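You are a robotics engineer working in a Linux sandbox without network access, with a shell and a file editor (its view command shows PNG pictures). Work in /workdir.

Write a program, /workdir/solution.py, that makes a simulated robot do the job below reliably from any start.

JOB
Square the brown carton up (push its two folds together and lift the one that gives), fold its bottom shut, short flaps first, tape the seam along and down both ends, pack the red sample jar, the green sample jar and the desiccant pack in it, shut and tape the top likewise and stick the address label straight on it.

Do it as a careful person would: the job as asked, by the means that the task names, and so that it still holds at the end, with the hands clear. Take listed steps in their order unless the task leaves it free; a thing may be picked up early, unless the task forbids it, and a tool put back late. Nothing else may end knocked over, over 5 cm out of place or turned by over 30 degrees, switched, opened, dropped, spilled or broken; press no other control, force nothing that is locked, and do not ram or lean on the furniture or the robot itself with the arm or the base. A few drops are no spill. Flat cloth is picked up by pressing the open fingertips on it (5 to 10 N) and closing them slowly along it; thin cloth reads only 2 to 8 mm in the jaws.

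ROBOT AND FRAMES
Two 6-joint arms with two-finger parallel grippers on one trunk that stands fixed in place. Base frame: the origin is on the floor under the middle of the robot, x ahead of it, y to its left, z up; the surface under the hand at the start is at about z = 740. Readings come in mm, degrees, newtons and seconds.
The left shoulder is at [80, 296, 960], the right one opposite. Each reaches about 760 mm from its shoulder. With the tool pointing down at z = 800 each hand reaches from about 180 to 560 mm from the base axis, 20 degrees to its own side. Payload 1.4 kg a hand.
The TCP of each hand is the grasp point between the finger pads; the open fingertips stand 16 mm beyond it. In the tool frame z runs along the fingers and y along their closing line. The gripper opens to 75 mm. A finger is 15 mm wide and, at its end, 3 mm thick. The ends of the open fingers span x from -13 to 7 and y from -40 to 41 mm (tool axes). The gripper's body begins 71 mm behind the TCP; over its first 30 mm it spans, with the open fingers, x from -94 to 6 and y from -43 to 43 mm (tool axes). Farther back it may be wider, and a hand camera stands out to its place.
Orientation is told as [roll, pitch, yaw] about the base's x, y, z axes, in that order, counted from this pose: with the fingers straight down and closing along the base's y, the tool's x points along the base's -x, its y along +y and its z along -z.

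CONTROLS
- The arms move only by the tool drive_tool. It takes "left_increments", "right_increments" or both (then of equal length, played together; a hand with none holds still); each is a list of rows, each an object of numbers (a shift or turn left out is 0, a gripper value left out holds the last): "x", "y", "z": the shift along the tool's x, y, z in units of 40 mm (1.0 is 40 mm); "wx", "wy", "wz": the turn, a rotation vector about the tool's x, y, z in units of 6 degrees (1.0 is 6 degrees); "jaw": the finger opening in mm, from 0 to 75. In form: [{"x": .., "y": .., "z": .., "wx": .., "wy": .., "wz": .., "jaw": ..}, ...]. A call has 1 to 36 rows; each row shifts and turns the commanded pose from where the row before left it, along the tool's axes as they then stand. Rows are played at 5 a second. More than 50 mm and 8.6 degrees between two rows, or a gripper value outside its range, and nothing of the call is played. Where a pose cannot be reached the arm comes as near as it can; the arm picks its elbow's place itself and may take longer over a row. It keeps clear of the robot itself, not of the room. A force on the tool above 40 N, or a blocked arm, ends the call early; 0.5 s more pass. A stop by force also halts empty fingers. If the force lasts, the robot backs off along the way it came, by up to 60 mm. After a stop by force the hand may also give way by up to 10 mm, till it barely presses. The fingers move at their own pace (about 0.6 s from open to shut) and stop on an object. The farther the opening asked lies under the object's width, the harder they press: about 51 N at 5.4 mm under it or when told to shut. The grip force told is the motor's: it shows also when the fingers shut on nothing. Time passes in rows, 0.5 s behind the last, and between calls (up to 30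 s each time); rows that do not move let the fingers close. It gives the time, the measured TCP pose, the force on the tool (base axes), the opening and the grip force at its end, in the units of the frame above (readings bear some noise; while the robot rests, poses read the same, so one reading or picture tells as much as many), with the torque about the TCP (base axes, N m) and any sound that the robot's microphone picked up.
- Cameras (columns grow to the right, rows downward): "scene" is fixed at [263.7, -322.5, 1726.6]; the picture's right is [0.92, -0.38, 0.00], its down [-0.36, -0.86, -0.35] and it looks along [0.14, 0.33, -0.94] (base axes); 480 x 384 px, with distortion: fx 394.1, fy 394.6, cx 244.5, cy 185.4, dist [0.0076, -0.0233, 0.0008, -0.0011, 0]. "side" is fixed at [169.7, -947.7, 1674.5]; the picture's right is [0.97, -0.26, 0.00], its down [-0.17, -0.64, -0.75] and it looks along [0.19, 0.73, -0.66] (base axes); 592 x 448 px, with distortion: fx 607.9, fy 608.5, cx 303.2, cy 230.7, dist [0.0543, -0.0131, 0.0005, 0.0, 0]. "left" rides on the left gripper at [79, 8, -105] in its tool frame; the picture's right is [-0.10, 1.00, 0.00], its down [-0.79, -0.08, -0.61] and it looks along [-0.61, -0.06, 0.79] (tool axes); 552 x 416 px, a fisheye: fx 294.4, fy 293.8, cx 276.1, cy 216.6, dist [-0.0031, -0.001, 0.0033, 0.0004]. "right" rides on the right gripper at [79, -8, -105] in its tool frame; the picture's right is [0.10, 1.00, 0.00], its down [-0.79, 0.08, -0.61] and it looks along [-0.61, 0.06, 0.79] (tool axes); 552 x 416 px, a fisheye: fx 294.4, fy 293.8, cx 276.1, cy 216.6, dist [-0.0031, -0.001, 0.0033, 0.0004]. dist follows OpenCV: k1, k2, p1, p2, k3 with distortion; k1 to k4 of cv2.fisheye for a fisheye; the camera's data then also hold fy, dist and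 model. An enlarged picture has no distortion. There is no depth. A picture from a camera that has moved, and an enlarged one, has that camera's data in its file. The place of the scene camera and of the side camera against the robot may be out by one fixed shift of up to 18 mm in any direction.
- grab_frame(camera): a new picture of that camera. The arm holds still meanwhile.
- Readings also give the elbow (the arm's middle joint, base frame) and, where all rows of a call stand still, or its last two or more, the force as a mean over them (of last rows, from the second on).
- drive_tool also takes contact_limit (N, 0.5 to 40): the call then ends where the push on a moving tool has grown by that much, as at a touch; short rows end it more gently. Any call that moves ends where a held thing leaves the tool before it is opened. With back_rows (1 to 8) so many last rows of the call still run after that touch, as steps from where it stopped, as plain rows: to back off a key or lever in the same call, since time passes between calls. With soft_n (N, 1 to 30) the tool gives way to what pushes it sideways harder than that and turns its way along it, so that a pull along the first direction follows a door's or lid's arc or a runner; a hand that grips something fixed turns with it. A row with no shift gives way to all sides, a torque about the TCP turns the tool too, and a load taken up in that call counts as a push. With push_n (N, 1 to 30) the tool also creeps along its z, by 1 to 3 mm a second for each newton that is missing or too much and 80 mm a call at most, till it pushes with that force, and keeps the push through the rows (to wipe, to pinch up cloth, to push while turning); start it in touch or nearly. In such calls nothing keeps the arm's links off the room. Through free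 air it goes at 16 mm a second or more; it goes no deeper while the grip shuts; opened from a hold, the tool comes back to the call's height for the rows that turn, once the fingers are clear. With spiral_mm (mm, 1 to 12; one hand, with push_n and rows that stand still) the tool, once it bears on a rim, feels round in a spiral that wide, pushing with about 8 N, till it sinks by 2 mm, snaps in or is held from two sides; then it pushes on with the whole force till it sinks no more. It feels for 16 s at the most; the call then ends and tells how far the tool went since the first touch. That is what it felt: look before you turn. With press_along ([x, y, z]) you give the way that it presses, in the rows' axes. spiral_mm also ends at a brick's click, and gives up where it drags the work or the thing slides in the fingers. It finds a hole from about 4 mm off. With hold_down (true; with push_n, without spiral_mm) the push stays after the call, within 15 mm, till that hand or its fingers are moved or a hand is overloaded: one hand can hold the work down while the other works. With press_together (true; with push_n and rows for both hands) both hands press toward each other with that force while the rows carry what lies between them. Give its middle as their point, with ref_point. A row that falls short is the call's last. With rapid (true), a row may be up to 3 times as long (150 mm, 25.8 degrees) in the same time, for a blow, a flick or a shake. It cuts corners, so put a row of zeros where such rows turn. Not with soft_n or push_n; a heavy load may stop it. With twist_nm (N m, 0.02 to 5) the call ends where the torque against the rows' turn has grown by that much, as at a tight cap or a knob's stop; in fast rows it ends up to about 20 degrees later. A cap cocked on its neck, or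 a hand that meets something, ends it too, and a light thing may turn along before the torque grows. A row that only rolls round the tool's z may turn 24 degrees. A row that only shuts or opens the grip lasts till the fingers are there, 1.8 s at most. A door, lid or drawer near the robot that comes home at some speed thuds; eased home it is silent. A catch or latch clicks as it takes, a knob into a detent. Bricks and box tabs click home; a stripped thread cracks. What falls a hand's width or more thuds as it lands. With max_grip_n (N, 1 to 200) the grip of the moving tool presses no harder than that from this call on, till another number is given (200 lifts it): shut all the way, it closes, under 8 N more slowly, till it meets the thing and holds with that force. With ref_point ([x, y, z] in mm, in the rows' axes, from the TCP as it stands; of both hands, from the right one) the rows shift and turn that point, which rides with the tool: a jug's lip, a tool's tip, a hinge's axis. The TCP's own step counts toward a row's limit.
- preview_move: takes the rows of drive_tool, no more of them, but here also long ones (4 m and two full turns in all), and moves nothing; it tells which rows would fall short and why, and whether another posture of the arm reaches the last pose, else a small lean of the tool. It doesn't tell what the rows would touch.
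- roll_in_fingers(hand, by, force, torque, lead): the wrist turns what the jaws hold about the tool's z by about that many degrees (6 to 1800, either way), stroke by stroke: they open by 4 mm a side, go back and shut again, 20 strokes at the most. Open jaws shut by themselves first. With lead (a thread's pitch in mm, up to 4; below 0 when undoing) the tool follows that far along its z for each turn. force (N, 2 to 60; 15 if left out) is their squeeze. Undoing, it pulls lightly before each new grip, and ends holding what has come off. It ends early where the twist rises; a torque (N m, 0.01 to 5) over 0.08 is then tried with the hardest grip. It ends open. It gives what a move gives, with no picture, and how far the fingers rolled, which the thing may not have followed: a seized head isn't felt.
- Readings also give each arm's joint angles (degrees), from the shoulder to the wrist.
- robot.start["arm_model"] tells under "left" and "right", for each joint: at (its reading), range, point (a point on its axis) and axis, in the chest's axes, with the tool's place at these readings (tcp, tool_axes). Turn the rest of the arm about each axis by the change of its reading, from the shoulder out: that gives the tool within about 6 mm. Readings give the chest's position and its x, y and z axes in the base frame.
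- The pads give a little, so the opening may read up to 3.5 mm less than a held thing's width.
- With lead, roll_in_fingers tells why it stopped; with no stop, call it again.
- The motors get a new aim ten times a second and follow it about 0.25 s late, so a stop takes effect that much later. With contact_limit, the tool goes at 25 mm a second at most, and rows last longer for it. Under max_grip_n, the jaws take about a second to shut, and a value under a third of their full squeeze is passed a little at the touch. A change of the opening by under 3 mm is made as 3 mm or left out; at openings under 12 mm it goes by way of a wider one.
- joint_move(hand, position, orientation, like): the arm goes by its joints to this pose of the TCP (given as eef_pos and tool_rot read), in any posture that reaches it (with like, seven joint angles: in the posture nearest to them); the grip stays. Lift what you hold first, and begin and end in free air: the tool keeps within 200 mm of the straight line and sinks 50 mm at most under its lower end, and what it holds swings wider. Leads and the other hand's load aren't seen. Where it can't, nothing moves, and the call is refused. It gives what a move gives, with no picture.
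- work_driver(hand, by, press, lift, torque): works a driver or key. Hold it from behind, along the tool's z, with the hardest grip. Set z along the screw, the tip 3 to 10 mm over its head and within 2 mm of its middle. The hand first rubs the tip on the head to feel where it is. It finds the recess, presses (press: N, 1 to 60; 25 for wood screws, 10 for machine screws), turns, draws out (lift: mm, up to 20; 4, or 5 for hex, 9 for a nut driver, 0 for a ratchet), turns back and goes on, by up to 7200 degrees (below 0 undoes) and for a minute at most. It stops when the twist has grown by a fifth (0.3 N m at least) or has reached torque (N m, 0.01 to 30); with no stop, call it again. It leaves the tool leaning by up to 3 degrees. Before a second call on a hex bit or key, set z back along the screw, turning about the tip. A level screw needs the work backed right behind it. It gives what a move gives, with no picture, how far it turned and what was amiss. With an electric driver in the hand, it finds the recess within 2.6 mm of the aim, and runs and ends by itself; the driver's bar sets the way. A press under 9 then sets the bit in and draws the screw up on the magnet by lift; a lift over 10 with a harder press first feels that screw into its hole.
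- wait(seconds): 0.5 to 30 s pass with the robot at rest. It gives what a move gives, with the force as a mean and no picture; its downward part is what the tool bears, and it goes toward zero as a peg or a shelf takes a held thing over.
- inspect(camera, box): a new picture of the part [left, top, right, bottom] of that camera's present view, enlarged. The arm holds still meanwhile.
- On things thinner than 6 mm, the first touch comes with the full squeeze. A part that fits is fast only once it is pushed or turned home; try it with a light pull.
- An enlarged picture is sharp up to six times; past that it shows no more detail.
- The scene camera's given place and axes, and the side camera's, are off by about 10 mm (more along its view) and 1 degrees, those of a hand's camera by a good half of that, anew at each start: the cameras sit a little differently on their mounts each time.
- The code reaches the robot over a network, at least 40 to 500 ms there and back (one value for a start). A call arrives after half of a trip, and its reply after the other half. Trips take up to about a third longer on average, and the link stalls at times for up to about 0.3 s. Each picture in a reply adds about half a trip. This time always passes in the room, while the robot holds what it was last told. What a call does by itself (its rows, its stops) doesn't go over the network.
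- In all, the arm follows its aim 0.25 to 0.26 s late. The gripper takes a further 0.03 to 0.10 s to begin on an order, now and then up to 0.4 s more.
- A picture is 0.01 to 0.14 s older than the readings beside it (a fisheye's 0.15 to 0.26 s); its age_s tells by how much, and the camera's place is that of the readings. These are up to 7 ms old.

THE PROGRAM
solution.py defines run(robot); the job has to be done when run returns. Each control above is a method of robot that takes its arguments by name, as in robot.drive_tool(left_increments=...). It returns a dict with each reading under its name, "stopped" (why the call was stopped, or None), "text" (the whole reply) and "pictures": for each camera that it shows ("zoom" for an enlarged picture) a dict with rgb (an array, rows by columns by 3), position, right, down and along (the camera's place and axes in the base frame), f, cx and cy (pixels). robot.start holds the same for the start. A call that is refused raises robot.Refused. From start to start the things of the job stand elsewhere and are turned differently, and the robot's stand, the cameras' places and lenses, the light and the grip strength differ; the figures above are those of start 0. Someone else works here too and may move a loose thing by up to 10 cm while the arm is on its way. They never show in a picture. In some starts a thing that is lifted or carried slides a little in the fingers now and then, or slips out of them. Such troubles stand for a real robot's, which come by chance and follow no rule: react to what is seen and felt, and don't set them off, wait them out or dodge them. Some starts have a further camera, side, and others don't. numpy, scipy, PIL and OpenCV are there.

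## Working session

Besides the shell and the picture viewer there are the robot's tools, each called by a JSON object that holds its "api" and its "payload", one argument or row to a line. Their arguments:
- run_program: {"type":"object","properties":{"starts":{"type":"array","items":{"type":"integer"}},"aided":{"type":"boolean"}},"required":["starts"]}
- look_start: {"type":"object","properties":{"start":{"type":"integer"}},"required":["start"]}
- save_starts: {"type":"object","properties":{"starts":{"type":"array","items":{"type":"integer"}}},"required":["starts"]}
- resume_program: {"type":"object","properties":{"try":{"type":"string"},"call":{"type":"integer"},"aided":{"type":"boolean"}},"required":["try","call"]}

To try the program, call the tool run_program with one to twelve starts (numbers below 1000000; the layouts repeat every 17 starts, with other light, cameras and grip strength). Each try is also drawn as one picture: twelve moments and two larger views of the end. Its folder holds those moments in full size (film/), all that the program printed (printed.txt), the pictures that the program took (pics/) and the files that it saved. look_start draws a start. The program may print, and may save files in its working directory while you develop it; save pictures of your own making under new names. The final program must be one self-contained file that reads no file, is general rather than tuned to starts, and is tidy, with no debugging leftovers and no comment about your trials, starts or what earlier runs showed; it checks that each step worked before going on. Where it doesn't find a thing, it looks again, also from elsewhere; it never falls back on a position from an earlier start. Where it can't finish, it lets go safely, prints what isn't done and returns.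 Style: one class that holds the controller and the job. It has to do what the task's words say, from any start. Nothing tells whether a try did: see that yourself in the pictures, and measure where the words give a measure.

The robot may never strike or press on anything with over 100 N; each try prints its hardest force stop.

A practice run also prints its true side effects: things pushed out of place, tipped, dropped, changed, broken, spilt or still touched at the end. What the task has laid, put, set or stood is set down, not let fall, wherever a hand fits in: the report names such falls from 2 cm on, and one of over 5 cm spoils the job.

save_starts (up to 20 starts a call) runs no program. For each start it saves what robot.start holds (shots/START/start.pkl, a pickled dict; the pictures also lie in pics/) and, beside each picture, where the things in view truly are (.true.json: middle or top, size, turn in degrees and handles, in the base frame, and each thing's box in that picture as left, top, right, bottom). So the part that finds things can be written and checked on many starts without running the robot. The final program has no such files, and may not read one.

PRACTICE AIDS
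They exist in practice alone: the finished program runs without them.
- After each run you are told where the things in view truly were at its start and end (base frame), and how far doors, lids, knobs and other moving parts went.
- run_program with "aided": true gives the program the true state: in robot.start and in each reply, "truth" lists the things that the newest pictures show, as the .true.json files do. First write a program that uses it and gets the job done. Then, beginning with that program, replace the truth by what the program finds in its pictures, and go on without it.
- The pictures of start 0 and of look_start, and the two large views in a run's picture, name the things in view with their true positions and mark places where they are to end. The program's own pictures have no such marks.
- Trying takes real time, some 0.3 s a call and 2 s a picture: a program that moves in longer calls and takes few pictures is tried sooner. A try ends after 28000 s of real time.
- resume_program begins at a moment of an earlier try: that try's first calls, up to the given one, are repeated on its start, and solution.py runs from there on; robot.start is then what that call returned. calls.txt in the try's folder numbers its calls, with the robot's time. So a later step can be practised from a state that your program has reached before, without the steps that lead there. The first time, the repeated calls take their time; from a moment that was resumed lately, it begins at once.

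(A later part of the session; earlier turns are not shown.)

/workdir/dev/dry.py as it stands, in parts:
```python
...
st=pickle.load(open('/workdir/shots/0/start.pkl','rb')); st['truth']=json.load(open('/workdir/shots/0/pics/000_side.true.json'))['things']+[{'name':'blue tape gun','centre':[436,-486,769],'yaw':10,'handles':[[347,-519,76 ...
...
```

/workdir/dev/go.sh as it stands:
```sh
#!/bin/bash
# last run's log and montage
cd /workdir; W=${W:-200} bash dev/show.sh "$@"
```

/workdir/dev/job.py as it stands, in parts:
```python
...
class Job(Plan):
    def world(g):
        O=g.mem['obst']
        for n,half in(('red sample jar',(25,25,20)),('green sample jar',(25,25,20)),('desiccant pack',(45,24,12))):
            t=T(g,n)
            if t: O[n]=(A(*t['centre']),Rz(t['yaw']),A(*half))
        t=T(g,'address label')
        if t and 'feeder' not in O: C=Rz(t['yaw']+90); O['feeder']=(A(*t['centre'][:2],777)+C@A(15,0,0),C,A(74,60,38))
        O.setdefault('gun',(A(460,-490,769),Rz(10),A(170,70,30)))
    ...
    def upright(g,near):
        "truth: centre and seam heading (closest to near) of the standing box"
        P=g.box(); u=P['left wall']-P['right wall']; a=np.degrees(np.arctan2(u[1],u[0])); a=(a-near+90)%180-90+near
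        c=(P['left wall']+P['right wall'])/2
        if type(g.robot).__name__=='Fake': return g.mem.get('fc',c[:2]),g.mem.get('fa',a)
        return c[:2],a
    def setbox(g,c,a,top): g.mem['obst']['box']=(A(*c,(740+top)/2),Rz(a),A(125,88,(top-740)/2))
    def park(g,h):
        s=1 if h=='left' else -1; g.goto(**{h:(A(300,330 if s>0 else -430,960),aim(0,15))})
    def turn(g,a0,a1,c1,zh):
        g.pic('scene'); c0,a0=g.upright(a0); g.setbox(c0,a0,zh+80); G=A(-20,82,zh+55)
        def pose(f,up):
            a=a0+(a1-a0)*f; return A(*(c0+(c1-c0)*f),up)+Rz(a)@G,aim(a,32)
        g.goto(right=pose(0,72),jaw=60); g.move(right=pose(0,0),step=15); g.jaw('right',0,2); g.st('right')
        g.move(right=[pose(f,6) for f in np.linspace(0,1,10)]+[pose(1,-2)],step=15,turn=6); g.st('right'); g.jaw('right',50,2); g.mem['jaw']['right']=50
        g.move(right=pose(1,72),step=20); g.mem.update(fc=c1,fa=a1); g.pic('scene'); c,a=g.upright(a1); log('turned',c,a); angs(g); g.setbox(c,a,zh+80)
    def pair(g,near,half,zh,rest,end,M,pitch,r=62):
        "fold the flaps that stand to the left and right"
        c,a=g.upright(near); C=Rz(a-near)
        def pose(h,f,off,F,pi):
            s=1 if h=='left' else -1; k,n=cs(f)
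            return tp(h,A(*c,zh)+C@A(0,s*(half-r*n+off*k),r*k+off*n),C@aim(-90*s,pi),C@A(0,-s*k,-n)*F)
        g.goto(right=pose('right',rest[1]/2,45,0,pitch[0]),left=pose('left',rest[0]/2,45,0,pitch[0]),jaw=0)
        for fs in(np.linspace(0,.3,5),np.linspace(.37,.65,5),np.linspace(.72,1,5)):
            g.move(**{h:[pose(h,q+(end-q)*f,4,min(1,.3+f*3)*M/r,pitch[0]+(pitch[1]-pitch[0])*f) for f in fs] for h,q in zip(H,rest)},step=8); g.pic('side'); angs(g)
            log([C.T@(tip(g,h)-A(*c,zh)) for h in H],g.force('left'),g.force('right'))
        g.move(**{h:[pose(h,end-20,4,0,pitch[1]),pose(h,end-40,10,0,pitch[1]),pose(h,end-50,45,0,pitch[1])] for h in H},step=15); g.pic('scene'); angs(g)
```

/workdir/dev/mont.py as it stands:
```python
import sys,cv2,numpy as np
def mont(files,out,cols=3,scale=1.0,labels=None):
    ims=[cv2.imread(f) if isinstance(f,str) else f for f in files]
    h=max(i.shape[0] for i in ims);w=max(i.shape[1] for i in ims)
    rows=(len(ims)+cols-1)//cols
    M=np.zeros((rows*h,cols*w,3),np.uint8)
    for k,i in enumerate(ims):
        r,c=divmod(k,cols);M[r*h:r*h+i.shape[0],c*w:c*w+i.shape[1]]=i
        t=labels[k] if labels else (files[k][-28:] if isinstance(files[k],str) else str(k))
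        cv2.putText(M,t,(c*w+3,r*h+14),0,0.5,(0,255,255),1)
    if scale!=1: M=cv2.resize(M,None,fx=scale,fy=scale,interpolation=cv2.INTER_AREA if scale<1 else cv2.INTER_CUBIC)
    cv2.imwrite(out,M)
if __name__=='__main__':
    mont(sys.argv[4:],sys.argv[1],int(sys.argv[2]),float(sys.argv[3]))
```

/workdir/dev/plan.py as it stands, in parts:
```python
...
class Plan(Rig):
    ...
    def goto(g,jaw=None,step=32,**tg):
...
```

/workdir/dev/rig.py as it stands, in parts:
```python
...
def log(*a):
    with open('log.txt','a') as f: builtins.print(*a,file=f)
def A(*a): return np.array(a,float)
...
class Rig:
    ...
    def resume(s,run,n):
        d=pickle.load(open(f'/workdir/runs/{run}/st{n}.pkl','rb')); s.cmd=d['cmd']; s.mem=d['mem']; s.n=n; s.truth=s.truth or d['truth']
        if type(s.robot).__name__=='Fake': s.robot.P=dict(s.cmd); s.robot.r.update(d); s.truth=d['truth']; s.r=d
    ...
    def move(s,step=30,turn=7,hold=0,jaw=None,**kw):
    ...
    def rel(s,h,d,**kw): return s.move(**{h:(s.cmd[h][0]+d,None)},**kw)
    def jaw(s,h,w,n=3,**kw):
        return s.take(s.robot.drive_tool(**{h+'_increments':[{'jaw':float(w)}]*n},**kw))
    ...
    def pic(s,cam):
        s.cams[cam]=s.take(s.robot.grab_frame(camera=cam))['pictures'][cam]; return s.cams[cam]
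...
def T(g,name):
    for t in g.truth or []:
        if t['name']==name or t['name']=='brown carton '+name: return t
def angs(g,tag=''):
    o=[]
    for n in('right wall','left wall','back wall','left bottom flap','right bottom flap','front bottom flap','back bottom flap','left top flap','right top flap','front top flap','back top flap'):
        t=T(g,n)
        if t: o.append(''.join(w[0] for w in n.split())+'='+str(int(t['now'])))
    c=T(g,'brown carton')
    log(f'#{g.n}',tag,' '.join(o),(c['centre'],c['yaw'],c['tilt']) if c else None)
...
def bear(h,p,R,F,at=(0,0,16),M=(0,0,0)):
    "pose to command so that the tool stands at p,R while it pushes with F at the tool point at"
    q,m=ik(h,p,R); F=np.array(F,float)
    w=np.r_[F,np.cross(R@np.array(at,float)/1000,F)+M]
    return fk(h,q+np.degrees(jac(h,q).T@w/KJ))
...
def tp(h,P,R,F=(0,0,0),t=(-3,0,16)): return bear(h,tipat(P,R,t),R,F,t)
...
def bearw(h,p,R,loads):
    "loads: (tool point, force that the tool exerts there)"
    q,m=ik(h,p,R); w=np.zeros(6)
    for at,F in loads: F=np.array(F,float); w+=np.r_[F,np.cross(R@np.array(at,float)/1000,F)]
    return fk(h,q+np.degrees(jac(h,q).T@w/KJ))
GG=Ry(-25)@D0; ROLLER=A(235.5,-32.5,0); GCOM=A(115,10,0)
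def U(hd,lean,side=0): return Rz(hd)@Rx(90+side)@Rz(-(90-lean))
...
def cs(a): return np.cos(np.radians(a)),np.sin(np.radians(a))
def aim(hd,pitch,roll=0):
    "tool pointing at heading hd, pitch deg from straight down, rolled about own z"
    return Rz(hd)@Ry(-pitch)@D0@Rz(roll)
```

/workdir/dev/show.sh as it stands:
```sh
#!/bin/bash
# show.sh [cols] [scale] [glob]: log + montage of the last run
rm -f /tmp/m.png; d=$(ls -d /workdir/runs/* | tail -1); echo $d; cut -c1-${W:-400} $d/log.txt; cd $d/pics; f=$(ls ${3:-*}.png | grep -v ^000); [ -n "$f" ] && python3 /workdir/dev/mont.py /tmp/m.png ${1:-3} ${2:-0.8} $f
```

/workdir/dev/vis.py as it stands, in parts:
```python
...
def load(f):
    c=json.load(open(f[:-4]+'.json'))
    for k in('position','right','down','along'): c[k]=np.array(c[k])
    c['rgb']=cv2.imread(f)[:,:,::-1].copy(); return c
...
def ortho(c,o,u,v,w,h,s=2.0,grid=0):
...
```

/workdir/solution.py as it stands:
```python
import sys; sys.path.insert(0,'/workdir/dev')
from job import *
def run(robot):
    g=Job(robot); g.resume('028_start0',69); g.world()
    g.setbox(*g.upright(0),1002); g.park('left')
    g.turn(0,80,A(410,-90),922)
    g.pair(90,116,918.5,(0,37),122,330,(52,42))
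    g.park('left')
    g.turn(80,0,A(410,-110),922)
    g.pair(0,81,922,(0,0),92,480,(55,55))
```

{"api": "resume_program", "payload": {
  "try": "028_start0",
  "call": 69,
  "aided": true
}}

```text
start 0: the program crashed; ended at 157 s after 28 calls; force stops 0; side effects: none; picture: runs/029_start0/film.png
truly, at the start (base frame, mm): brown carton middle [412.0, -70.0, 742.0], turned -90.0 degrees; red sample jar middle [300.0, 237.0, 760.0], turned 121.0 degrees; brown carton inside top [367.0, -70.0, 823.0], turned -90.0 degrees; green sample jar middle [424.0, 189.0, 760.0], turned -6.0 degrees; desiccant pack middle [430.0, 304.0, 752.0], turned -174.0 degrees; address label middle [527.0, 190.0, 815.0], turned -90.0 degrees; brown carton left bottom flap middle [325.0, -35.0, 748.0], turned to 0.0 degrees (shut 90.0, open 0.0); brown carton front bottom flap middle [321.0, -70.0, 742.0], turned to 0.0 degrees (shut 90.0, open 0.0); brown carton left wall middle [412.0, -35.0, 748.0], turned to 2.0 degrees (shut 90.0, open 0.0); brown carton back bottom flap middle [321.0, -230.0, 751.0], turned to 0.0 degrees (shut 90.0, open 0.0); brown carton right bottom flap middle [324.0, -265.0, 745.0], turned to -0.0 degrees (shut 90.0, open 0.0); brown carton back wall middle [412.0, -230.0, 751.0], turned to 178.0 degrees (shut 90.0, open 0.0); brown carton left top flap middle [499.0, -35.0, 748.0], turned to 0.0 degrees (shut 90.0, open 0.0); brown carton front top flap middle [503.0, -70.0, 742.0], turned to 0.0 degrees (shut 90.0, open 0.0); brown carton right wall middle [412.0, -265.0, 745.0], turned to 2.0 degrees (shut 90.0, open 0.0); brown carton back top flap middle [503.0, -230.0, 751.0], turned to 0.0 degrees (shut 90.0, open 0.0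)
truly, at the end (base frame, mm): brown carton middle [426.0, -204.0, 871.0], turned 3.0 degrees; red sample jar middle [300.0, 237.0, 760.0], turned 121.0 degrees; brown carton inside top [423.0, -122.0, 916.0], turned 3.0 degrees; green sample jar middle [424.0, 189.0, 760.0], turned -6.0 degrees; desiccant pack middle [430.0, 304.0, 752.0], turned -174.0 degrees; address label middle [527.0, 190.0, 815.0], turned -90.0 degrees; brown carton back bottom flap middle [426.0, -39.0, 963.0], turned to -1.9 degrees (shut 90.0, open 0.0); brown carton left bottom flap middle [349.0, -127.0, 929.0], turned to 74.3 degrees (shut 90.0, open 0.0); brown carton back wall middle [426.0, -40.0, 871.0], turned to 92.7 degrees (shut 90.0, open 0.0); brown carton right bottom flap middle [503.0, -117.0, 926.0], turned to 79.3 degrees (shut 90.0, open 0.0); brown carton front bottom flap middle [426.0, -205.0, 963.0], turned to -1.3 degrees (shut 90.0, open 0.0); brown carton left wall middle [309.0, -127.0, 871.0], turned to 87.3 degrees (shut 90.0, open 0.0); brown carton right wall middle [543.0, -117.0, 871.0], turned to 87.3 degrees (shut 90.0, open 0.0); brown carton back top flap middle [426.0, -40.0, 780.0], turned to 0.5 degrees (shut 90.0, open 0.0); brown carton left top flap middle [309.0, -127.0, 784.0], turned to 0.0 degrees (shut 90.0, open 0.0); brown carton right top flap middle [543.0, -117.0, 784.0], turned to 0.0 degrees (shut 90.0, open 0.0)
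truly, parts that move: brown carton left bottom flap turns from 90 (shut) to 0 (open) degrees: 0 at the start, 0 to 140.8 on the way, 74.3 at the end; brown carton front bottom flap turns from 90 (shut) to 0 (open) degrees: 0 at the start, -7.2 to 0 on the way, -1.3 at the end; brown carton left wall turns from 90 (shut) to 0 (open) degrees: 2 at the start, 2 to 87.6 on the way, 87.3 at the end; brown carton back bottom flap turns from 90 (shut) to 0 (open) degrees: 0 at the start, -9.5 to 0 on the way, -1.9 at the end; brown carton right bottom flap turns from 90 (shut) to 0 (open) degrees: -0 at the start, -0 to 140.4 on the way, 79.3 at the end; brown carton back wall turns from 90 (shut) to 0 (open) degrees: 178 at the start, 92.4 to 178 on the way, 92.7 at the end; brown carton left top flap turns from 90 (shut) to 0 (open) degrees: 0 at the start, 0 to 0 on the way, 0 at the end; brown carton front top flap turns from 90 (shut) to 0 (open) degrees: 0 at the start, 0 to 1.5 on the way, 1.1 at the end
Traceback (most recent call last):
  File "solution.py", line 10, in run
    g.pair(0,81,922,(0,0),92,480,(55,55))
    ~~~~~~^^^^^^^^^^^^^^^^^^^^^^^^^^^^^^^
  File "/workdir/dev/job.py", line 80, in pair
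    g.goto(right=pose('right',rest[1]/2,45,0,pitch[0]),left=pose('left',rest[0]/2,45,0,pitch[0]),jaw=0)
    ~~~~~~^^^^^^^^^^^^^^^^^^^^^^^^^^^^^^^^^^^^^^^^^^^^^^^^^^^^^^^^^^^^^^^^^^^^^^^^^^^^^^^^^^^^^^^^^^^^^
  File "/workdir/dev/plan.py", line 59, in goto
    Qs=g.route(h,goal); P=[]
  File "/workdir/dev/plan.py", line 36, in route
    if m<.5: log('UNREACHABLE',h,goal[0],q1); raise RuntimeError('unreachable')
                                              ^^^^^^^^^^^^^^^^^^^^^^^^^^^^^^^^^
RuntimeError: unreachable
```

```bash
cd /workdir; bash dev/go.sh 4 0.65
```

```text
/workdir/runs/029_start0
#74  t=108.8 r p=[412.6 -37.5 972.3] e=[-0.6  2.3 -4.7] er=[0.  0.5 0. ] F=[0.8 0.5 0.5] w=2.8 
#75  t=113.5 r p=[325.8 -94.9 980.5] e=[0.  0.6 5.5] er=[ 0.3 -0.4 -0.3] F=[2.2 0.4 3.7] w=2.8 
turned [ 412. -101.] 82.14668669802177
#78  rw=82 lw=82 bw=97 lbf=37 rbf=0 fbf=-2 bbf=-1 ltf=0 rtf=0 btf=0 ([491.0, -122.0, 871.0], 82.0, 90)
goal in collision right {'table': 230.0, 'red sample jar': 492.0, 'green sample jar': 454.0, 'desiccant pack': 559.0, 'feeder': 414.0, 'gun': 188.0, 'box': 11.0, 'arm': 497.0, 'trunk': 110.0}
#82  rw=83 lw=83 bw=96 lbf=59 rbf=35 fbf=-7 bbf=-2 ltf=0 rtf=0 ftf=1 ([491.0, -115.0, 871.0], 84.0, 90)
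[array([-0.9, 87.2, 51.2]), array([ -0.7, -68. ,  38.7])] [0.4 5.4 3.3] [ 2.2 -5.3  9.4]
#84  rw=87 lw=87 bw=92 lbf=104 rbf=85 fbf=-1 bbf=-1 ltf=0 rtf=0 ftf=0 ([492.0, -112.0, 871.0], 83.0, 90)
[array([ 2. , 63.1, 14.8]), array([ -2.4, -55.7,   2.2])] [-0.8  2.1  4.3] [1.1 0.4 4.4]
#86  rw=87 lw=87 bw=92 lbf=140 rbf=140 fbf=-1 bbf=-1 ltf=0 rtf=0 btf=0 ([492.0, -113.0, 871.0], 83.0, 90)
[array([ -4.4,  70.2, -39.7]), array([ -5.5, -67.4, -34.8])] [-1.7 -3.   2. ] [1.  2.1 3. ]
#88  rw=87 lw=87 bw=92 lbf=74 rbf=87 fbf=-1 bbf=-1 ltf=0 rtf=0 btf=0 ([491.0, -112.0, 871.0], 83.0, 90)
#93  t=149.4 r p=[ 325.9 -107.8  975.6] e=[-1.2  0.5 -1.4] er=[ 0.2 -0.2 -0.1] F=[2.4 1.4 1.6] w=2.8 
#94  t=154.1 r p=[387.1 -25.3 977.3] e=[-2.9  2.7  2.3] er=[1.  0.6 0.5] F=[1.7 1.2 2.7] w=2.8 
turned [ 426. -122.] 2.447048642323608
#97  rw=87 lw=87 bw=92 lbf=74 rbf=79 fbf=-1 bbf=-1 ltf=0 rtf=0 ftf=1 btf=0 ([426.0, -204.0, 871.0], 3.0, 90)
UNREACHABLE right [ 432.  -262.7  990.7] [ -11.1   30.8   71.7   95.9   37.2 -112.7]
```

```bash
cd /workdir
ls runs/014_start0 runs/019_start0; cat runs/014_start0/solution.py runs/019_start0/solution.py 2>/dev/null | cut -c1-260; python3 dev/mont.py /tmp/m.png 4 0.65 runs/029_start0/pics/*_side.png $(ls runs/029_start0/pics/*_scene.png | tail -1)
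```

```text
runs/014_start0:
calls.txt
film
film.png
log.txt
pics
printed.txt
solution.py

runs/019_start0:
calls.txt
film
film.png
log.txt
pics
printed.txt
solution.py
st28.pkl
st29.pkl
st30.pkl
st31.pkl
st32.pkl
st33.pkl
st34.pkl
st35.pkl
st36.pkl
st37.pkl
st38.pkl
st39.pkl
st40.pkl
st41.pkl
st42.pkl
st43.pkl
st44.pkl
st45.pkl
st46.pkl
import sys; sys.path.insert(0,'/workdir/dev')
from rig import *
def run(robot):
    g=Rig(robot)
    g.move(right=(A(330,-400,980),Rz(-10)@D0)); g.pic('right')
    t=T(g,'blue tape gun'); log(t)
    c=A(*t['centre']); Rg=Rz(t['yaw'])
    R=Rg@D0
    for x,z in((0,150),(55,100)):
        p=c+Rg@A(x,0,z)
        g.move(right=(p,R),hold=2)
        g.pic('right'); g.zoomat('right',c+Rg@A(0 if x<50 else 120,0,0),150 if x<50 else 60)
    G=Ry(-25)@D0
    R=Rg@G; h=A(*t['handles'][0])
    g.move(right=[(h+A(0,0,140),R),(h+A(0,0,70),R)],jaw=60,hold=1); g.st('right'); g.pic('right')
    g.move(right=(h+A(0,0,0),R),step=8,hold=1); g.st('right'); g.pic('right')
    g.jaw('right',0,5); g.st('right'); log(T(g,'blue tape gun'),g.r['right_gripper_force'])
    g.move(right=(h+A(0,0,100),R),step=12,hold=3); g.st('right');g.pic('right'); log(T(g,'blue tape gun'),g.r['right_torque'])
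    g.pic('side')
    U=lambda hd,lean: Rz(hd)@Rx(90)@Rz(-(90-lean))
    g.move(right=(A(330,-450,1000),R)); jgo(g,right=(A(330,-200,1050),U(0,30)@G),hold=3); g.st('right');g.pic('right'); log(T(g,'blue tape gun'),g.r['right_torque'],q6(g.r,'right'))
    g.pic('side');g.pic('scene')
import sys; sys.path.insert(0,'/workdir/dev')
from rig import *
def run(robot):
    g=Rig(robot); g.resume('017_start0',27)
    def go(P,lean,F=(0,0,0),pic=0,hold=2,**k):
        g.move(right=gunp(P,U(0,lean,4),F),hold=hold,**k); log(g.n,P,lean,F,'->',roller(g),g.force('right'),g.r['right_torque'],set(g.r)-set(robot.start))
        if pic: g.zoomat('side',roller(g)+A(30,0,0),90); log([(t['name'],t['centre'],t.get('yaw'),t.get('tilt'),t.get('foot_top_z')) for t in g.truth if 'gun' in t['name'] or 'tape' in t['name']])
    go([500,-150,772],15,step=5)
    go([500,-150,772],15,(0,0,-20),step=8,hold=10)
    go([460,-150,772],15,(0,0,-20),step=5,pic=1)
    go([460,-150,785],15,step=10)
    go([500,-150,785],50,step=20)
    go([500,-150,770],50,(0,0,-10),step=8,hold=5)
    go([450,-150,770],50,(0,0,-10),step=5,pic=1)
    log(g.r['text'])
    go([450,-150,785],50,step=10)
    go([340,-130,785],-10,step=20)
    go([340,-130,772],-10,(0,0,-8),step=8,hold=3)
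    go([340,-115,772],-25,(0,0,-8),step=8,turn=3,pic=1)
    go([295,-85,772],-38,(0,0,-8),step=8,turn=3,pic=1)
    go([310,-115,772],-10,(0,0,-8),step=8,turn=3,pic=1)
```

View /tmp/m.png

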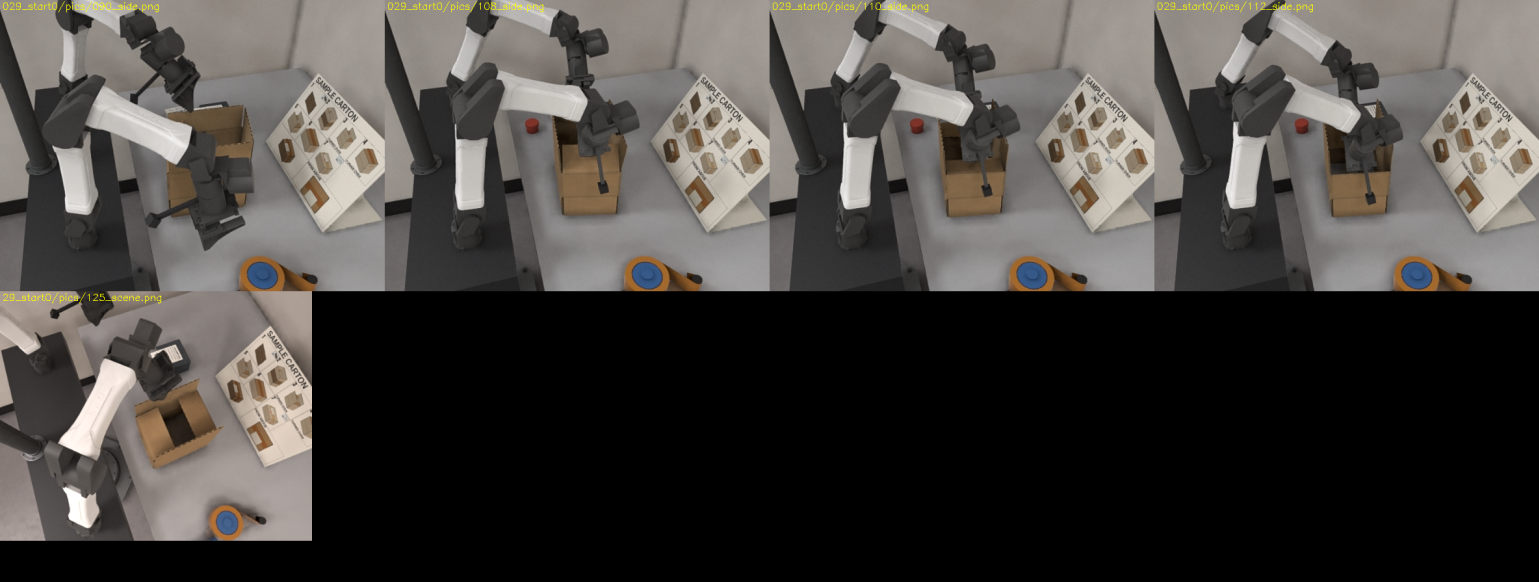

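```bash
cd /workdir; cat > /tmp/a.py <<'E'
import sys,json,itertools; sys.path.insert(0,'/workdir/dev')
from plan import *
def keys(zt): return [(130,zt-55,10),(130,zt,10),(118,zt+12,10),(0,zt+12,20),(-118,zt+12,45),(-130,zt,52),(-130,zt-55,52)]
res=[]
for cx,cy,hd,be,gx in itertools.product((420,460,500),(-200,-140,-80,-20),(-30,-15,0,15,30,45),(0,25,45,60),(0,40)):
    m=[]
    for zt in(925,847):
      for x,z,le in keys(zt):
        Rg=U(hd,le,0); P=A(cx,cy,z)+Rz(hd)@A(x,0,0); R=Rg@Ry(-be)@D0; p=P-Rg@(ROLLER-A(gx,0,0)); m.append(round(ik('right',p,R)[1]))
    res.append((min(m),cx,cy,hd,be,gx,m))
res.sort(reverse=True)
for r in res[:14]: print(r)
for r in [r for r in res if r[4]==25 and r[5]==0][:5]: print(r)
E
python3 /tmp/a.py
```

```text
(-9, 500, -140, -15, 25, 40, [5, -9, -4, 0, -3, -1, -1, 5, 5, 5, 0, -3, -1, -8])
(-9, 420, -20, 0, 25, 40, [2, 2, 1, -4, -6, -4, -4, 2, 2, 1, -4, -6, -4, -9])
(-9, 420, -20, 0, 25, 0, [1, -3, 0, -5, -9, -7, -7, 1, 1, 1, -5, -9, -7, -8])
(-10, 460, -140, -15, 25, 0, [5, 5, 5, -1, -9, -8, -8, 5, 5, 5, -1, -9, -8, -10])
(-11, 500, -80, -15, 25, 40, [-6, -6, -6, -11, -9, -6, -6, -6, -6, -6, -11, -9, -6, -6])
(-11, 500, -200, -30, 25, 40, [-4, -4, -5, -10, -11, -8, -8, -4, -4, -5, -10, -11, -8, -8])
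(-12, 500, -80, -15, 25, 0, [-6, -11, -8, -12, -11, -8, -8, -6, -6, -7, -12, -11, -8, -8])
(-12, 460, -80, -15, 25, 40, [-6, -6, -7, -12, -12, -8, -8, -6, -6, -7, -12, -12, -8, -8])
(-13, 420, -140, 0, 25, 40, [9, -11, -13, 22, 20, 18, 11, 23, 15, 16, 22, 14, 5, -7])
(-14, 500, -200, -30, 25, 0, [-5, -5, -5, -11, -14, -11, -11, -5, -5, -5, -11, -14, -11, -11])
(-14, 460, -80, -15, 25, 0, [-6, -6, -7, -13, -14, -12, -12, -6, -6, -7, -13, -14, -12, -12])
(-14, 460, -200, -15, 25, 40, [20, 2, 5, 16, 9, 8, 4, 20, 20, 20, 16, 8, -1, -14])
(-14, 460, -200, -30, 25, 40, [-3, -3, -3, -10, -14, -12, -12, -3, -3, -3, -10, -14, -12, -12])
(-15, 460, -140, -15, 25, 40, [6, 6, 5, -1, -5, -4, -4, 6, 6, 5, -1, -5, -4, -15])
(-9, 420, -20, 0, 25, 0, [1, -3, 0, -5, -9, -7, -7, 1, 1, 1, -5, -9, -7, -8])
(-10, 460, -140, -15, 25, 0, [5, 5, 5, -1, -9, -8, -8, 5, 5, 5, -1, -9, -8, -10])
(-12, 500, -80, -15, 25, 0, [-6, -11, -8, -12, -11, -8, -8, -6, -6, -7, -12, -11, -8, -8])
(-14, 500, -200, -30, 25, 0, [-5, -5, -5, -11, -14, -11, -11, -5, -5, -5, -11, -14, -11, -11])
(-14, 460, -80, -15, 25, 0, [-6, -6, -7, -13, -14, -12, -12, -6, -6, -7, -13, -14, -12, -12])
```

```bash
cd /workdir; cat > /tmp/a.py <<'E'
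import sys,json,itertools; sys.path.insert(0,'/workdir/dev')
from plan import *
def keys(zt): return [(130,zt-55,10),(-130,zt-55,52),(118,zt+12,10),(0,zt+12,25),(-118,zt+12,48)]
res=[]
for cx,cy,hd,(rev,be),gx in itertools.product((380,430,480),(-260,-200,-140,-80),range(-180,180,15),((0,0),(0,25),(0,50),(0,-25),(1,0),(1,-25),(1,25),(1,50)),(0,40)):
    m=[]; G=Rz(180*rev)@Ry(-be)@D0
    for zt in(847,925):
      for x,z,le in keys(zt):
        Rg=U(hd,le,0); P=A(cx,cy,z)+Rz(hd)@A(x,0,0); R=Rg@G; p=P-Rg@(ROLLER-A(gx,0,0)); m.append(round(ik('right',p,R)[1]))
        if m[-1]<-5: break
      if m[-1]<-5: break
    else: res.append((min(m),cx,cy,hd,rev,be,gx,m))
res.sort(reverse=True)
seen=set()
for r in res:
    k=(r[3],r[4]); 
    if k not in seen: print(r); seen.add(k)
E
python3 /tmp/a.py
```

```text
(39, 480, -140, -45, 1, -25, 40, [51, 39, 52, 52, 45, 51, 39, 52, 69, 45])
(35, 480, -260, -60, 1, -25, 40, [49, 35, 50, 47, 41, 49, 36, 50, 65, 41])
(35, 430, -80, -30, 1, -25, 0, [46, 35, 47, 54, 41, 46, 35, 41, 61, 41])
(33, 480, -140, -75, 1, 0, 0, [33, 34, 43, 45, 37, 45, 35, 58, 60, 37])
(28, 480, -260, -90, 1, 0, 0, [28, 31, 38, 40, 34, 41, 32, 54, 55, 34])
(21, 480, -260, -105, 1, 0, 0, [21, 24, 34, 42, 25, 35, 24, 50, 42, 25])
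(18, 380, -80, -15, 1, -25, 0, [36, 18, 36, 49, 30, 36, 32, 30, 54, 40])
(13, 480, -260, -120, 1, 0, 40, [13, 16, 25, 27, 17, 26, 16, 40, 27, 17])
(4, 430, -260, -135, 1, 0, 40, [7, 4, 18, 9, 5, 20, 4, 18, 9, 5])
(-3, 380, -80, 0, 1, -25, 40, [27, -3, 27, 37, 15, 27, 15, 11, 37, 26])
(-4, 380, -140, 0, 0, 25, 40, [23, -4, 23, 22, 12, 19, 12, 4, 22, 17])
```

```bash
cd /workdir
cat > /tmp/a.py <<'E'
import sys,json,itertools; sys.path.insert(0,'/workdir/dev')
from plan import *
def keys(zt): return [(130,zt-55,5),(-130,zt-55,58),(118,zt+12,5),(0,zt+12,25),(-118,zt+12,55)]
G=Rz(180)@Ry(22)@D0
for hd in(-20,-30,-40):
  for cy in(-50,-100,-150):
    o=[]
    for cx in(400,440,480):
      m=[]
      for zt in(847,925):
        for x,z,le in keys(zt):
          Rg=U(hd,le,0); P=A(cx,cy,z)+Rz(hd)@A(x,0,0); p=P-Rg@(ROLLER-A(35,0,0)); m.append(round(ik('right',p,Rg@G)[1]))
      o.append((min(m),int(np.argmin(m))))
    print(hd,cy,o)
for h in(30,45,60,75,90):
    print(h,[round(ik('right',A(x,y,769)+Rz(h)@A(35,0,0),Rz(h)@G)[1]) for x,y in((330,-520),(400,-580),(330,-600),(280,-560))],[round(ik('right',A(x,y,769),Rz(h)@GG)[1]) for x,y in((330,-520),(400,-580),(330,-600),(280,-560))])
E
python3 /tmp/a.py; python3 - <<'E'
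import sys; sys.path.insert(0,'/workdir/dev')
from vis import *; from mont import mont
ims=[]
for s in range(17):
    c=load(f'/workdir/shots/{s}/pics/000_scene.png'); ims.append(ortho(c,(0,0,760),(0,-1,0),(1,0,0),(-400,800),(150,800),.27,0))
mont(ims,'/tmp/m.png',5)
E
```

```text
-20 -50 [(19, 1), (17, 7), (-14, 7)]
-20 -100 [(9, 1), (7, 1), (-17, 7)]
-20 -150 [(0, 1), (-3, 1), (-26, 7)]
-30 -50 [(32, 1), (34, 1), (18, 7)]
-30 -100 [(24, 1), (22, 1), (17, 7)]
-30 -150 [(13, 1), (11, 1), (10, 7)]
-40 -50 [(27, 1), (32, 1), (38, 1)]
-40 -100 [(26, 1), (32, 1), (38, 1)]
-40 -150 [(25, 1), (26, 1), (27, 1)]
30 [18, 15, 26, 29] [46, 46, 36, 34]
45 [34, 32, 41, 45] [29, 30, 20, 17]
60 [49, 33, 35, 44] [13, 13, 4, 1]
75 [40, 23, 26, 37] [-3, -2, -11, -14]
90 [34, 13, 19, 31] [-18, -17, -25, -28]
```

View /tmp/m.png

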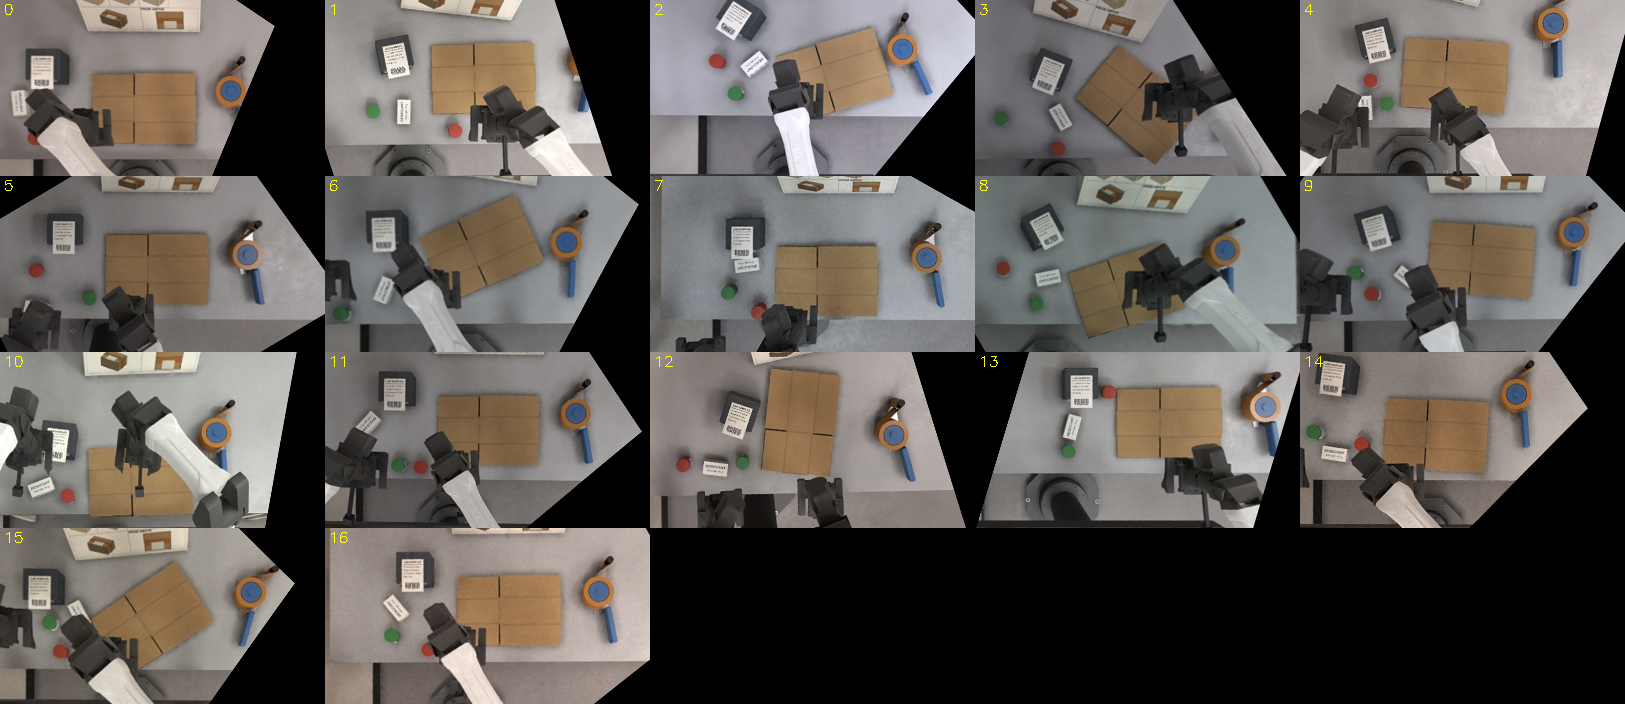

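```bash
cd /workdir; python3 - <<'E'
s=open('dev/job.py').read()
s=s.replace("def pair(g,near,half,zh,rest,end,M,pitch,r=62):","def pair(g,near,half,zh,rest,end,M,pitch,r=62,skew=(0,0)):")
s=s.replace("c,a=g.upright(near); C=Rz(a-near)","c,a=g.upright(near); C=Rz(a-90*(near>45))")
s=s.replace("C@aim(-90*s,pi)","C@aim(-90*s+skew[s<0],pi)")
s=s.replace("aim(-90*s+skew[s<0],pi)","aim(-90*s+skew[int(s<0)],pi)")
s+='''    def gun(g):
        t=T(g,'blue tape gun'); return A(*t['handles'][0][:2],769),t['yaw']
    def setgun(g,p,a): g.mem['obst']['gun']=(p+Rz(a)@A(95,15,0),Rz(a),A(158,66,30))
    def grab(g,p,R):
        g.goto(right=(p+A(0,0,85),R),jaw=62); g.move(right=(p,R),step=10,hold=1); g.st('right'); g.jaw('right',0,3); g.mem['jaw']['right']=0; g.st('right')
    def drop(g):
        g.jaw('right',62,3); g.mem['jaw']['right']=62; g.rel('right',A(0,0,85),step=15)
    def swing(g,a1):
        p,a=g.gun(); g.setgun(p,a); g.grab(p,Rz(a)@GG); c=p+Rz(a)@A(129.5,26.5,0)
        def pose(b,z,w): return bear('right',c-Rz(b)@A(129.5,26.5,0)+A(0,0,z),Rz(b)@GG,(0,0,w),GG.T@GCOM)
        g.move(right=[pose(a,10,4.3),pose(a1,10,4.3),pose(a1,0,0)],step=8,turn=4); g.drop(); g.pic('right'); log(g.gun()); g.setgun(*g.gun())
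    def gp(g,P,Rg,F=(0,0,0)):
        return bearw('right',np.array(P,float)-Rg@(ROLLER-GX),Rg@GR,[(GR.T@(GCOM-GX),(0,0,4.3)),(GR.T@(ROLLER-GX),F)])
    def rol(g):
        p,R=g.pose('right'); return p+R@GR.T@(ROLLER-GX)
    def fetch(g):
        p,a=g.gun(); g.mem['gun']=(p,a); g.grab(p+Rz(a)@GX,Rz(a)@GR)
        g.move(right=g.gp(p+Rz(a)@ROLLER+A(0,0,90),Rz(a)),step=12); del g.mem['obst']['gun']
        L=[(x,y,z) for x,y in[(129.5+54*cs(k)[0],26.5+54*cs(k)[1]) for k in range(0,360,30)]+[(-60,0),(200,-45),(247,-32),(235,-45),(225,-5),(160,-40),(100,-30)] for z in(-29,29)]
        g.mem['load']['right']=(np.array(L)-GX)@GR; g.pic('side'); log(T(g,'blue tape gun'))
    def press(g,c,a,zt,x=-60,F=20):
        C=Rz(a); R=C@aim(0,35); W=lambda z:A(*c,zt)+C@A(x,0,z)
        g.goto(left=tp('left',W(85),R),jaw=75); g.move(left=tp('left',W(38),R),step=12)
        g.move(left=[tp('left',W(38*(1-f)),R,(0,0,-F*f)) for f in np.linspace(.2,1,5)],step=8,jaw=60); g.pic('left'); g.st('left'); angs(g)
GR=Rz(180)@Ry(22)@D0; GX=A(35,0,0)
'''
open('dev/job.py','w').write(s)
E
cat > solution.py <<'E'
import sys; sys.path.insert(0,'/workdir/dev')
from job import *
def run(robot):
    g=Job(robot); g.resume('029_start0',97); g.world()
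    g.turn(0,-32,A(430,-90),922)
    g.pair(-32,81,922,(0,0),92,480,(55,55),skew=(35,0))
    c,a=g.upright(-32); g.setbox(c,a,980)
    g.park('left'); g.park('right'); g.pic('side'); angs(g)
    g.swing(32)
    if type(robot).__name__=='Fake': T(g,'blue tape gun').update(yaw=32,handles=[[374,-562,769]])
    g.fetch(); c,a=g.upright(-32)
    g.goto(right=g.gp(A(*c,935)+Rz(a)@A(165,0,0),U(a,8))); g.pic('side'); g.st('right'); log(T(g,'blue tape gun'),g.rol())
    g.press(c,a,925.4); g.pic('side')
E
python3 dev/dry.py; grep -i coll /tmp/dry/log.txt
```

```text
UNREACHABLE right [456.5  -9.9 983. ] [ -0. -32. -32.] [ 41.9  53.3  26.5  90.4 120.6  71.2]
    g.move(right=[pose(f,6) for f in np.linspace(0,1,10)]+[pose(1,-2)],step=15,turn=6); g.st('right'); g.jaw('right',50,2); g.mem['jaw']['right']=50
    ~~~~~~^^^^^^^^^^^^^^^^^^^^^^^^^^^^^^^^^^^^^^^^^^^^^^^^^^^^^^^^^^^^^^^^^^^^^^^^^^^^
  File "/workdir/dev/rig.py", line 71, in move
    return s.play(paths,jaw,**kw)
           ~~~~~~^^^^^^^^^^^^^^^^
  File "/workdir/dev/plan.py", line 22, in play
    return super().play(paths,jaw,**kw)
           ~~~~~~~~~~~~^^^^^^^^^^^^^^^^
  File "/workdir/dev/rig.py", line 41, in play
    if m<0.5: log('UNREACHABLE',h,p,R2rpy(R),q); raise RuntimeError('unreachable')
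                                                 ^^^^^^^^^^^^^^^^^^^^^^^^^^^^^^^^^
RuntimeError: unreachable

calls 4 margins {'left': 99, 'right': np.float64(18.290864312495188)}
```

```bash
cd /workdir; sed -i 's/G=A(-20,82,zh+55)/G=A(-50,82,zh+55)/; s/Rz(a)@G,aim(a,32)/Rz(a)@G,aim(a,40)/' dev/job.py; sed -i 's/A(430,-90),922/A(425,-105),922/' solution.py; python3 dev/dry.py; grep -i coll /tmp/dry/log.txt
```

```text
UNREACHABLE right [ 426.1   -9.  1012. ] [ -0. -40. -32.] [ 47.3  43.3  39.9  88.  129.2  76.2]
    g.move(right=pose(1,72),step=20); g.mem.update(fc=c1,fa=a1); g.pic('scene'); c,a=g.upright(a1); log('turned',c,a); angs(g); g.setbox(c,a,zh+80)
    ~~~~~~^^^^^^^^^^^^^^^^^^^^^^^^^^
  File "/workdir/dev/rig.py", line 71, in move
    return s.play(paths,jaw,**kw)
           ~~~~~~^^^^^^^^^^^^^^^^
  File "/workdir/dev/plan.py", line 22, in play
    return super().play(paths,jaw,**kw)
           ~~~~~~~~~~~~^^^^^^^^^^^^^^^^
  File "/workdir/dev/rig.py", line 41, in play
    if m<0.5: log('UNREACHABLE',h,p,R2rpy(R),q); raise RuntimeError('unreachable')
                                                 ^^^^^^^^^^^^^^^^^^^^^^^^^^^^^^^^^
RuntimeError: unreachable

calls 6 margins {'left': 99, 'right': np.float64(9.217653965262087)}
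```

```bash
cd /workdir; python3 - <<'E'
s=open('dev/job.py').read()
s=s.replace("g.goto(right=pose(0,72),jaw=60)","off=lambda P:(P[0]-P[1][:,2]*88,P[1])\n        g.goto(right=off(pose(0,0)),jaw=60)").replace("g.move(right=pose(1,72),step=20)","g.move(right=off(pose(1,0)),step=20)")
open('dev/job.py','w').write(s)
E
python3 dev/dry.py; grep -i coll /tmp/dry/log.txt
```

```text
UNREACHABLE right [ 397.3    9.  1016.6] [ -0. -40. -32.] [ 51.6  44.   37.3  93.4 129.7  81.7]
    g.move(right=off(pose(1,0)),step=20); g.mem.update(fc=c1,fa=a1); g.pic('scene'); c,a=g.upright(a1); log('turned',c,a); angs(g); g.setbox(c,a,zh+80)
    ~~~~~~^^^^^^^^^^^^^^^^^^^^^^^^^^^^^^
  File "/workdir/dev/rig.py", line 71, in move
    return s.play(paths,jaw,**kw)
           ~~~~~~^^^^^^^^^^^^^^^^
  File "/workdir/dev/plan.py", line 22, in play
    return super().play(paths,jaw,**kw)
           ~~~~~~~~~~~~^^^^^^^^^^^^^^^^
  File "/workdir/dev/rig.py", line 41, in play
    if m<0.5: log('UNREACHABLE',h,p,R2rpy(R),q); raise RuntimeError('unreachable')
                                                 ^^^^^^^^^^^^^^^^^^^^^^^^^^^^^^^^^
RuntimeError: unreachable

calls 6 margins {'left': 99, 'right': np.float64(9.217653965262073)}
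```

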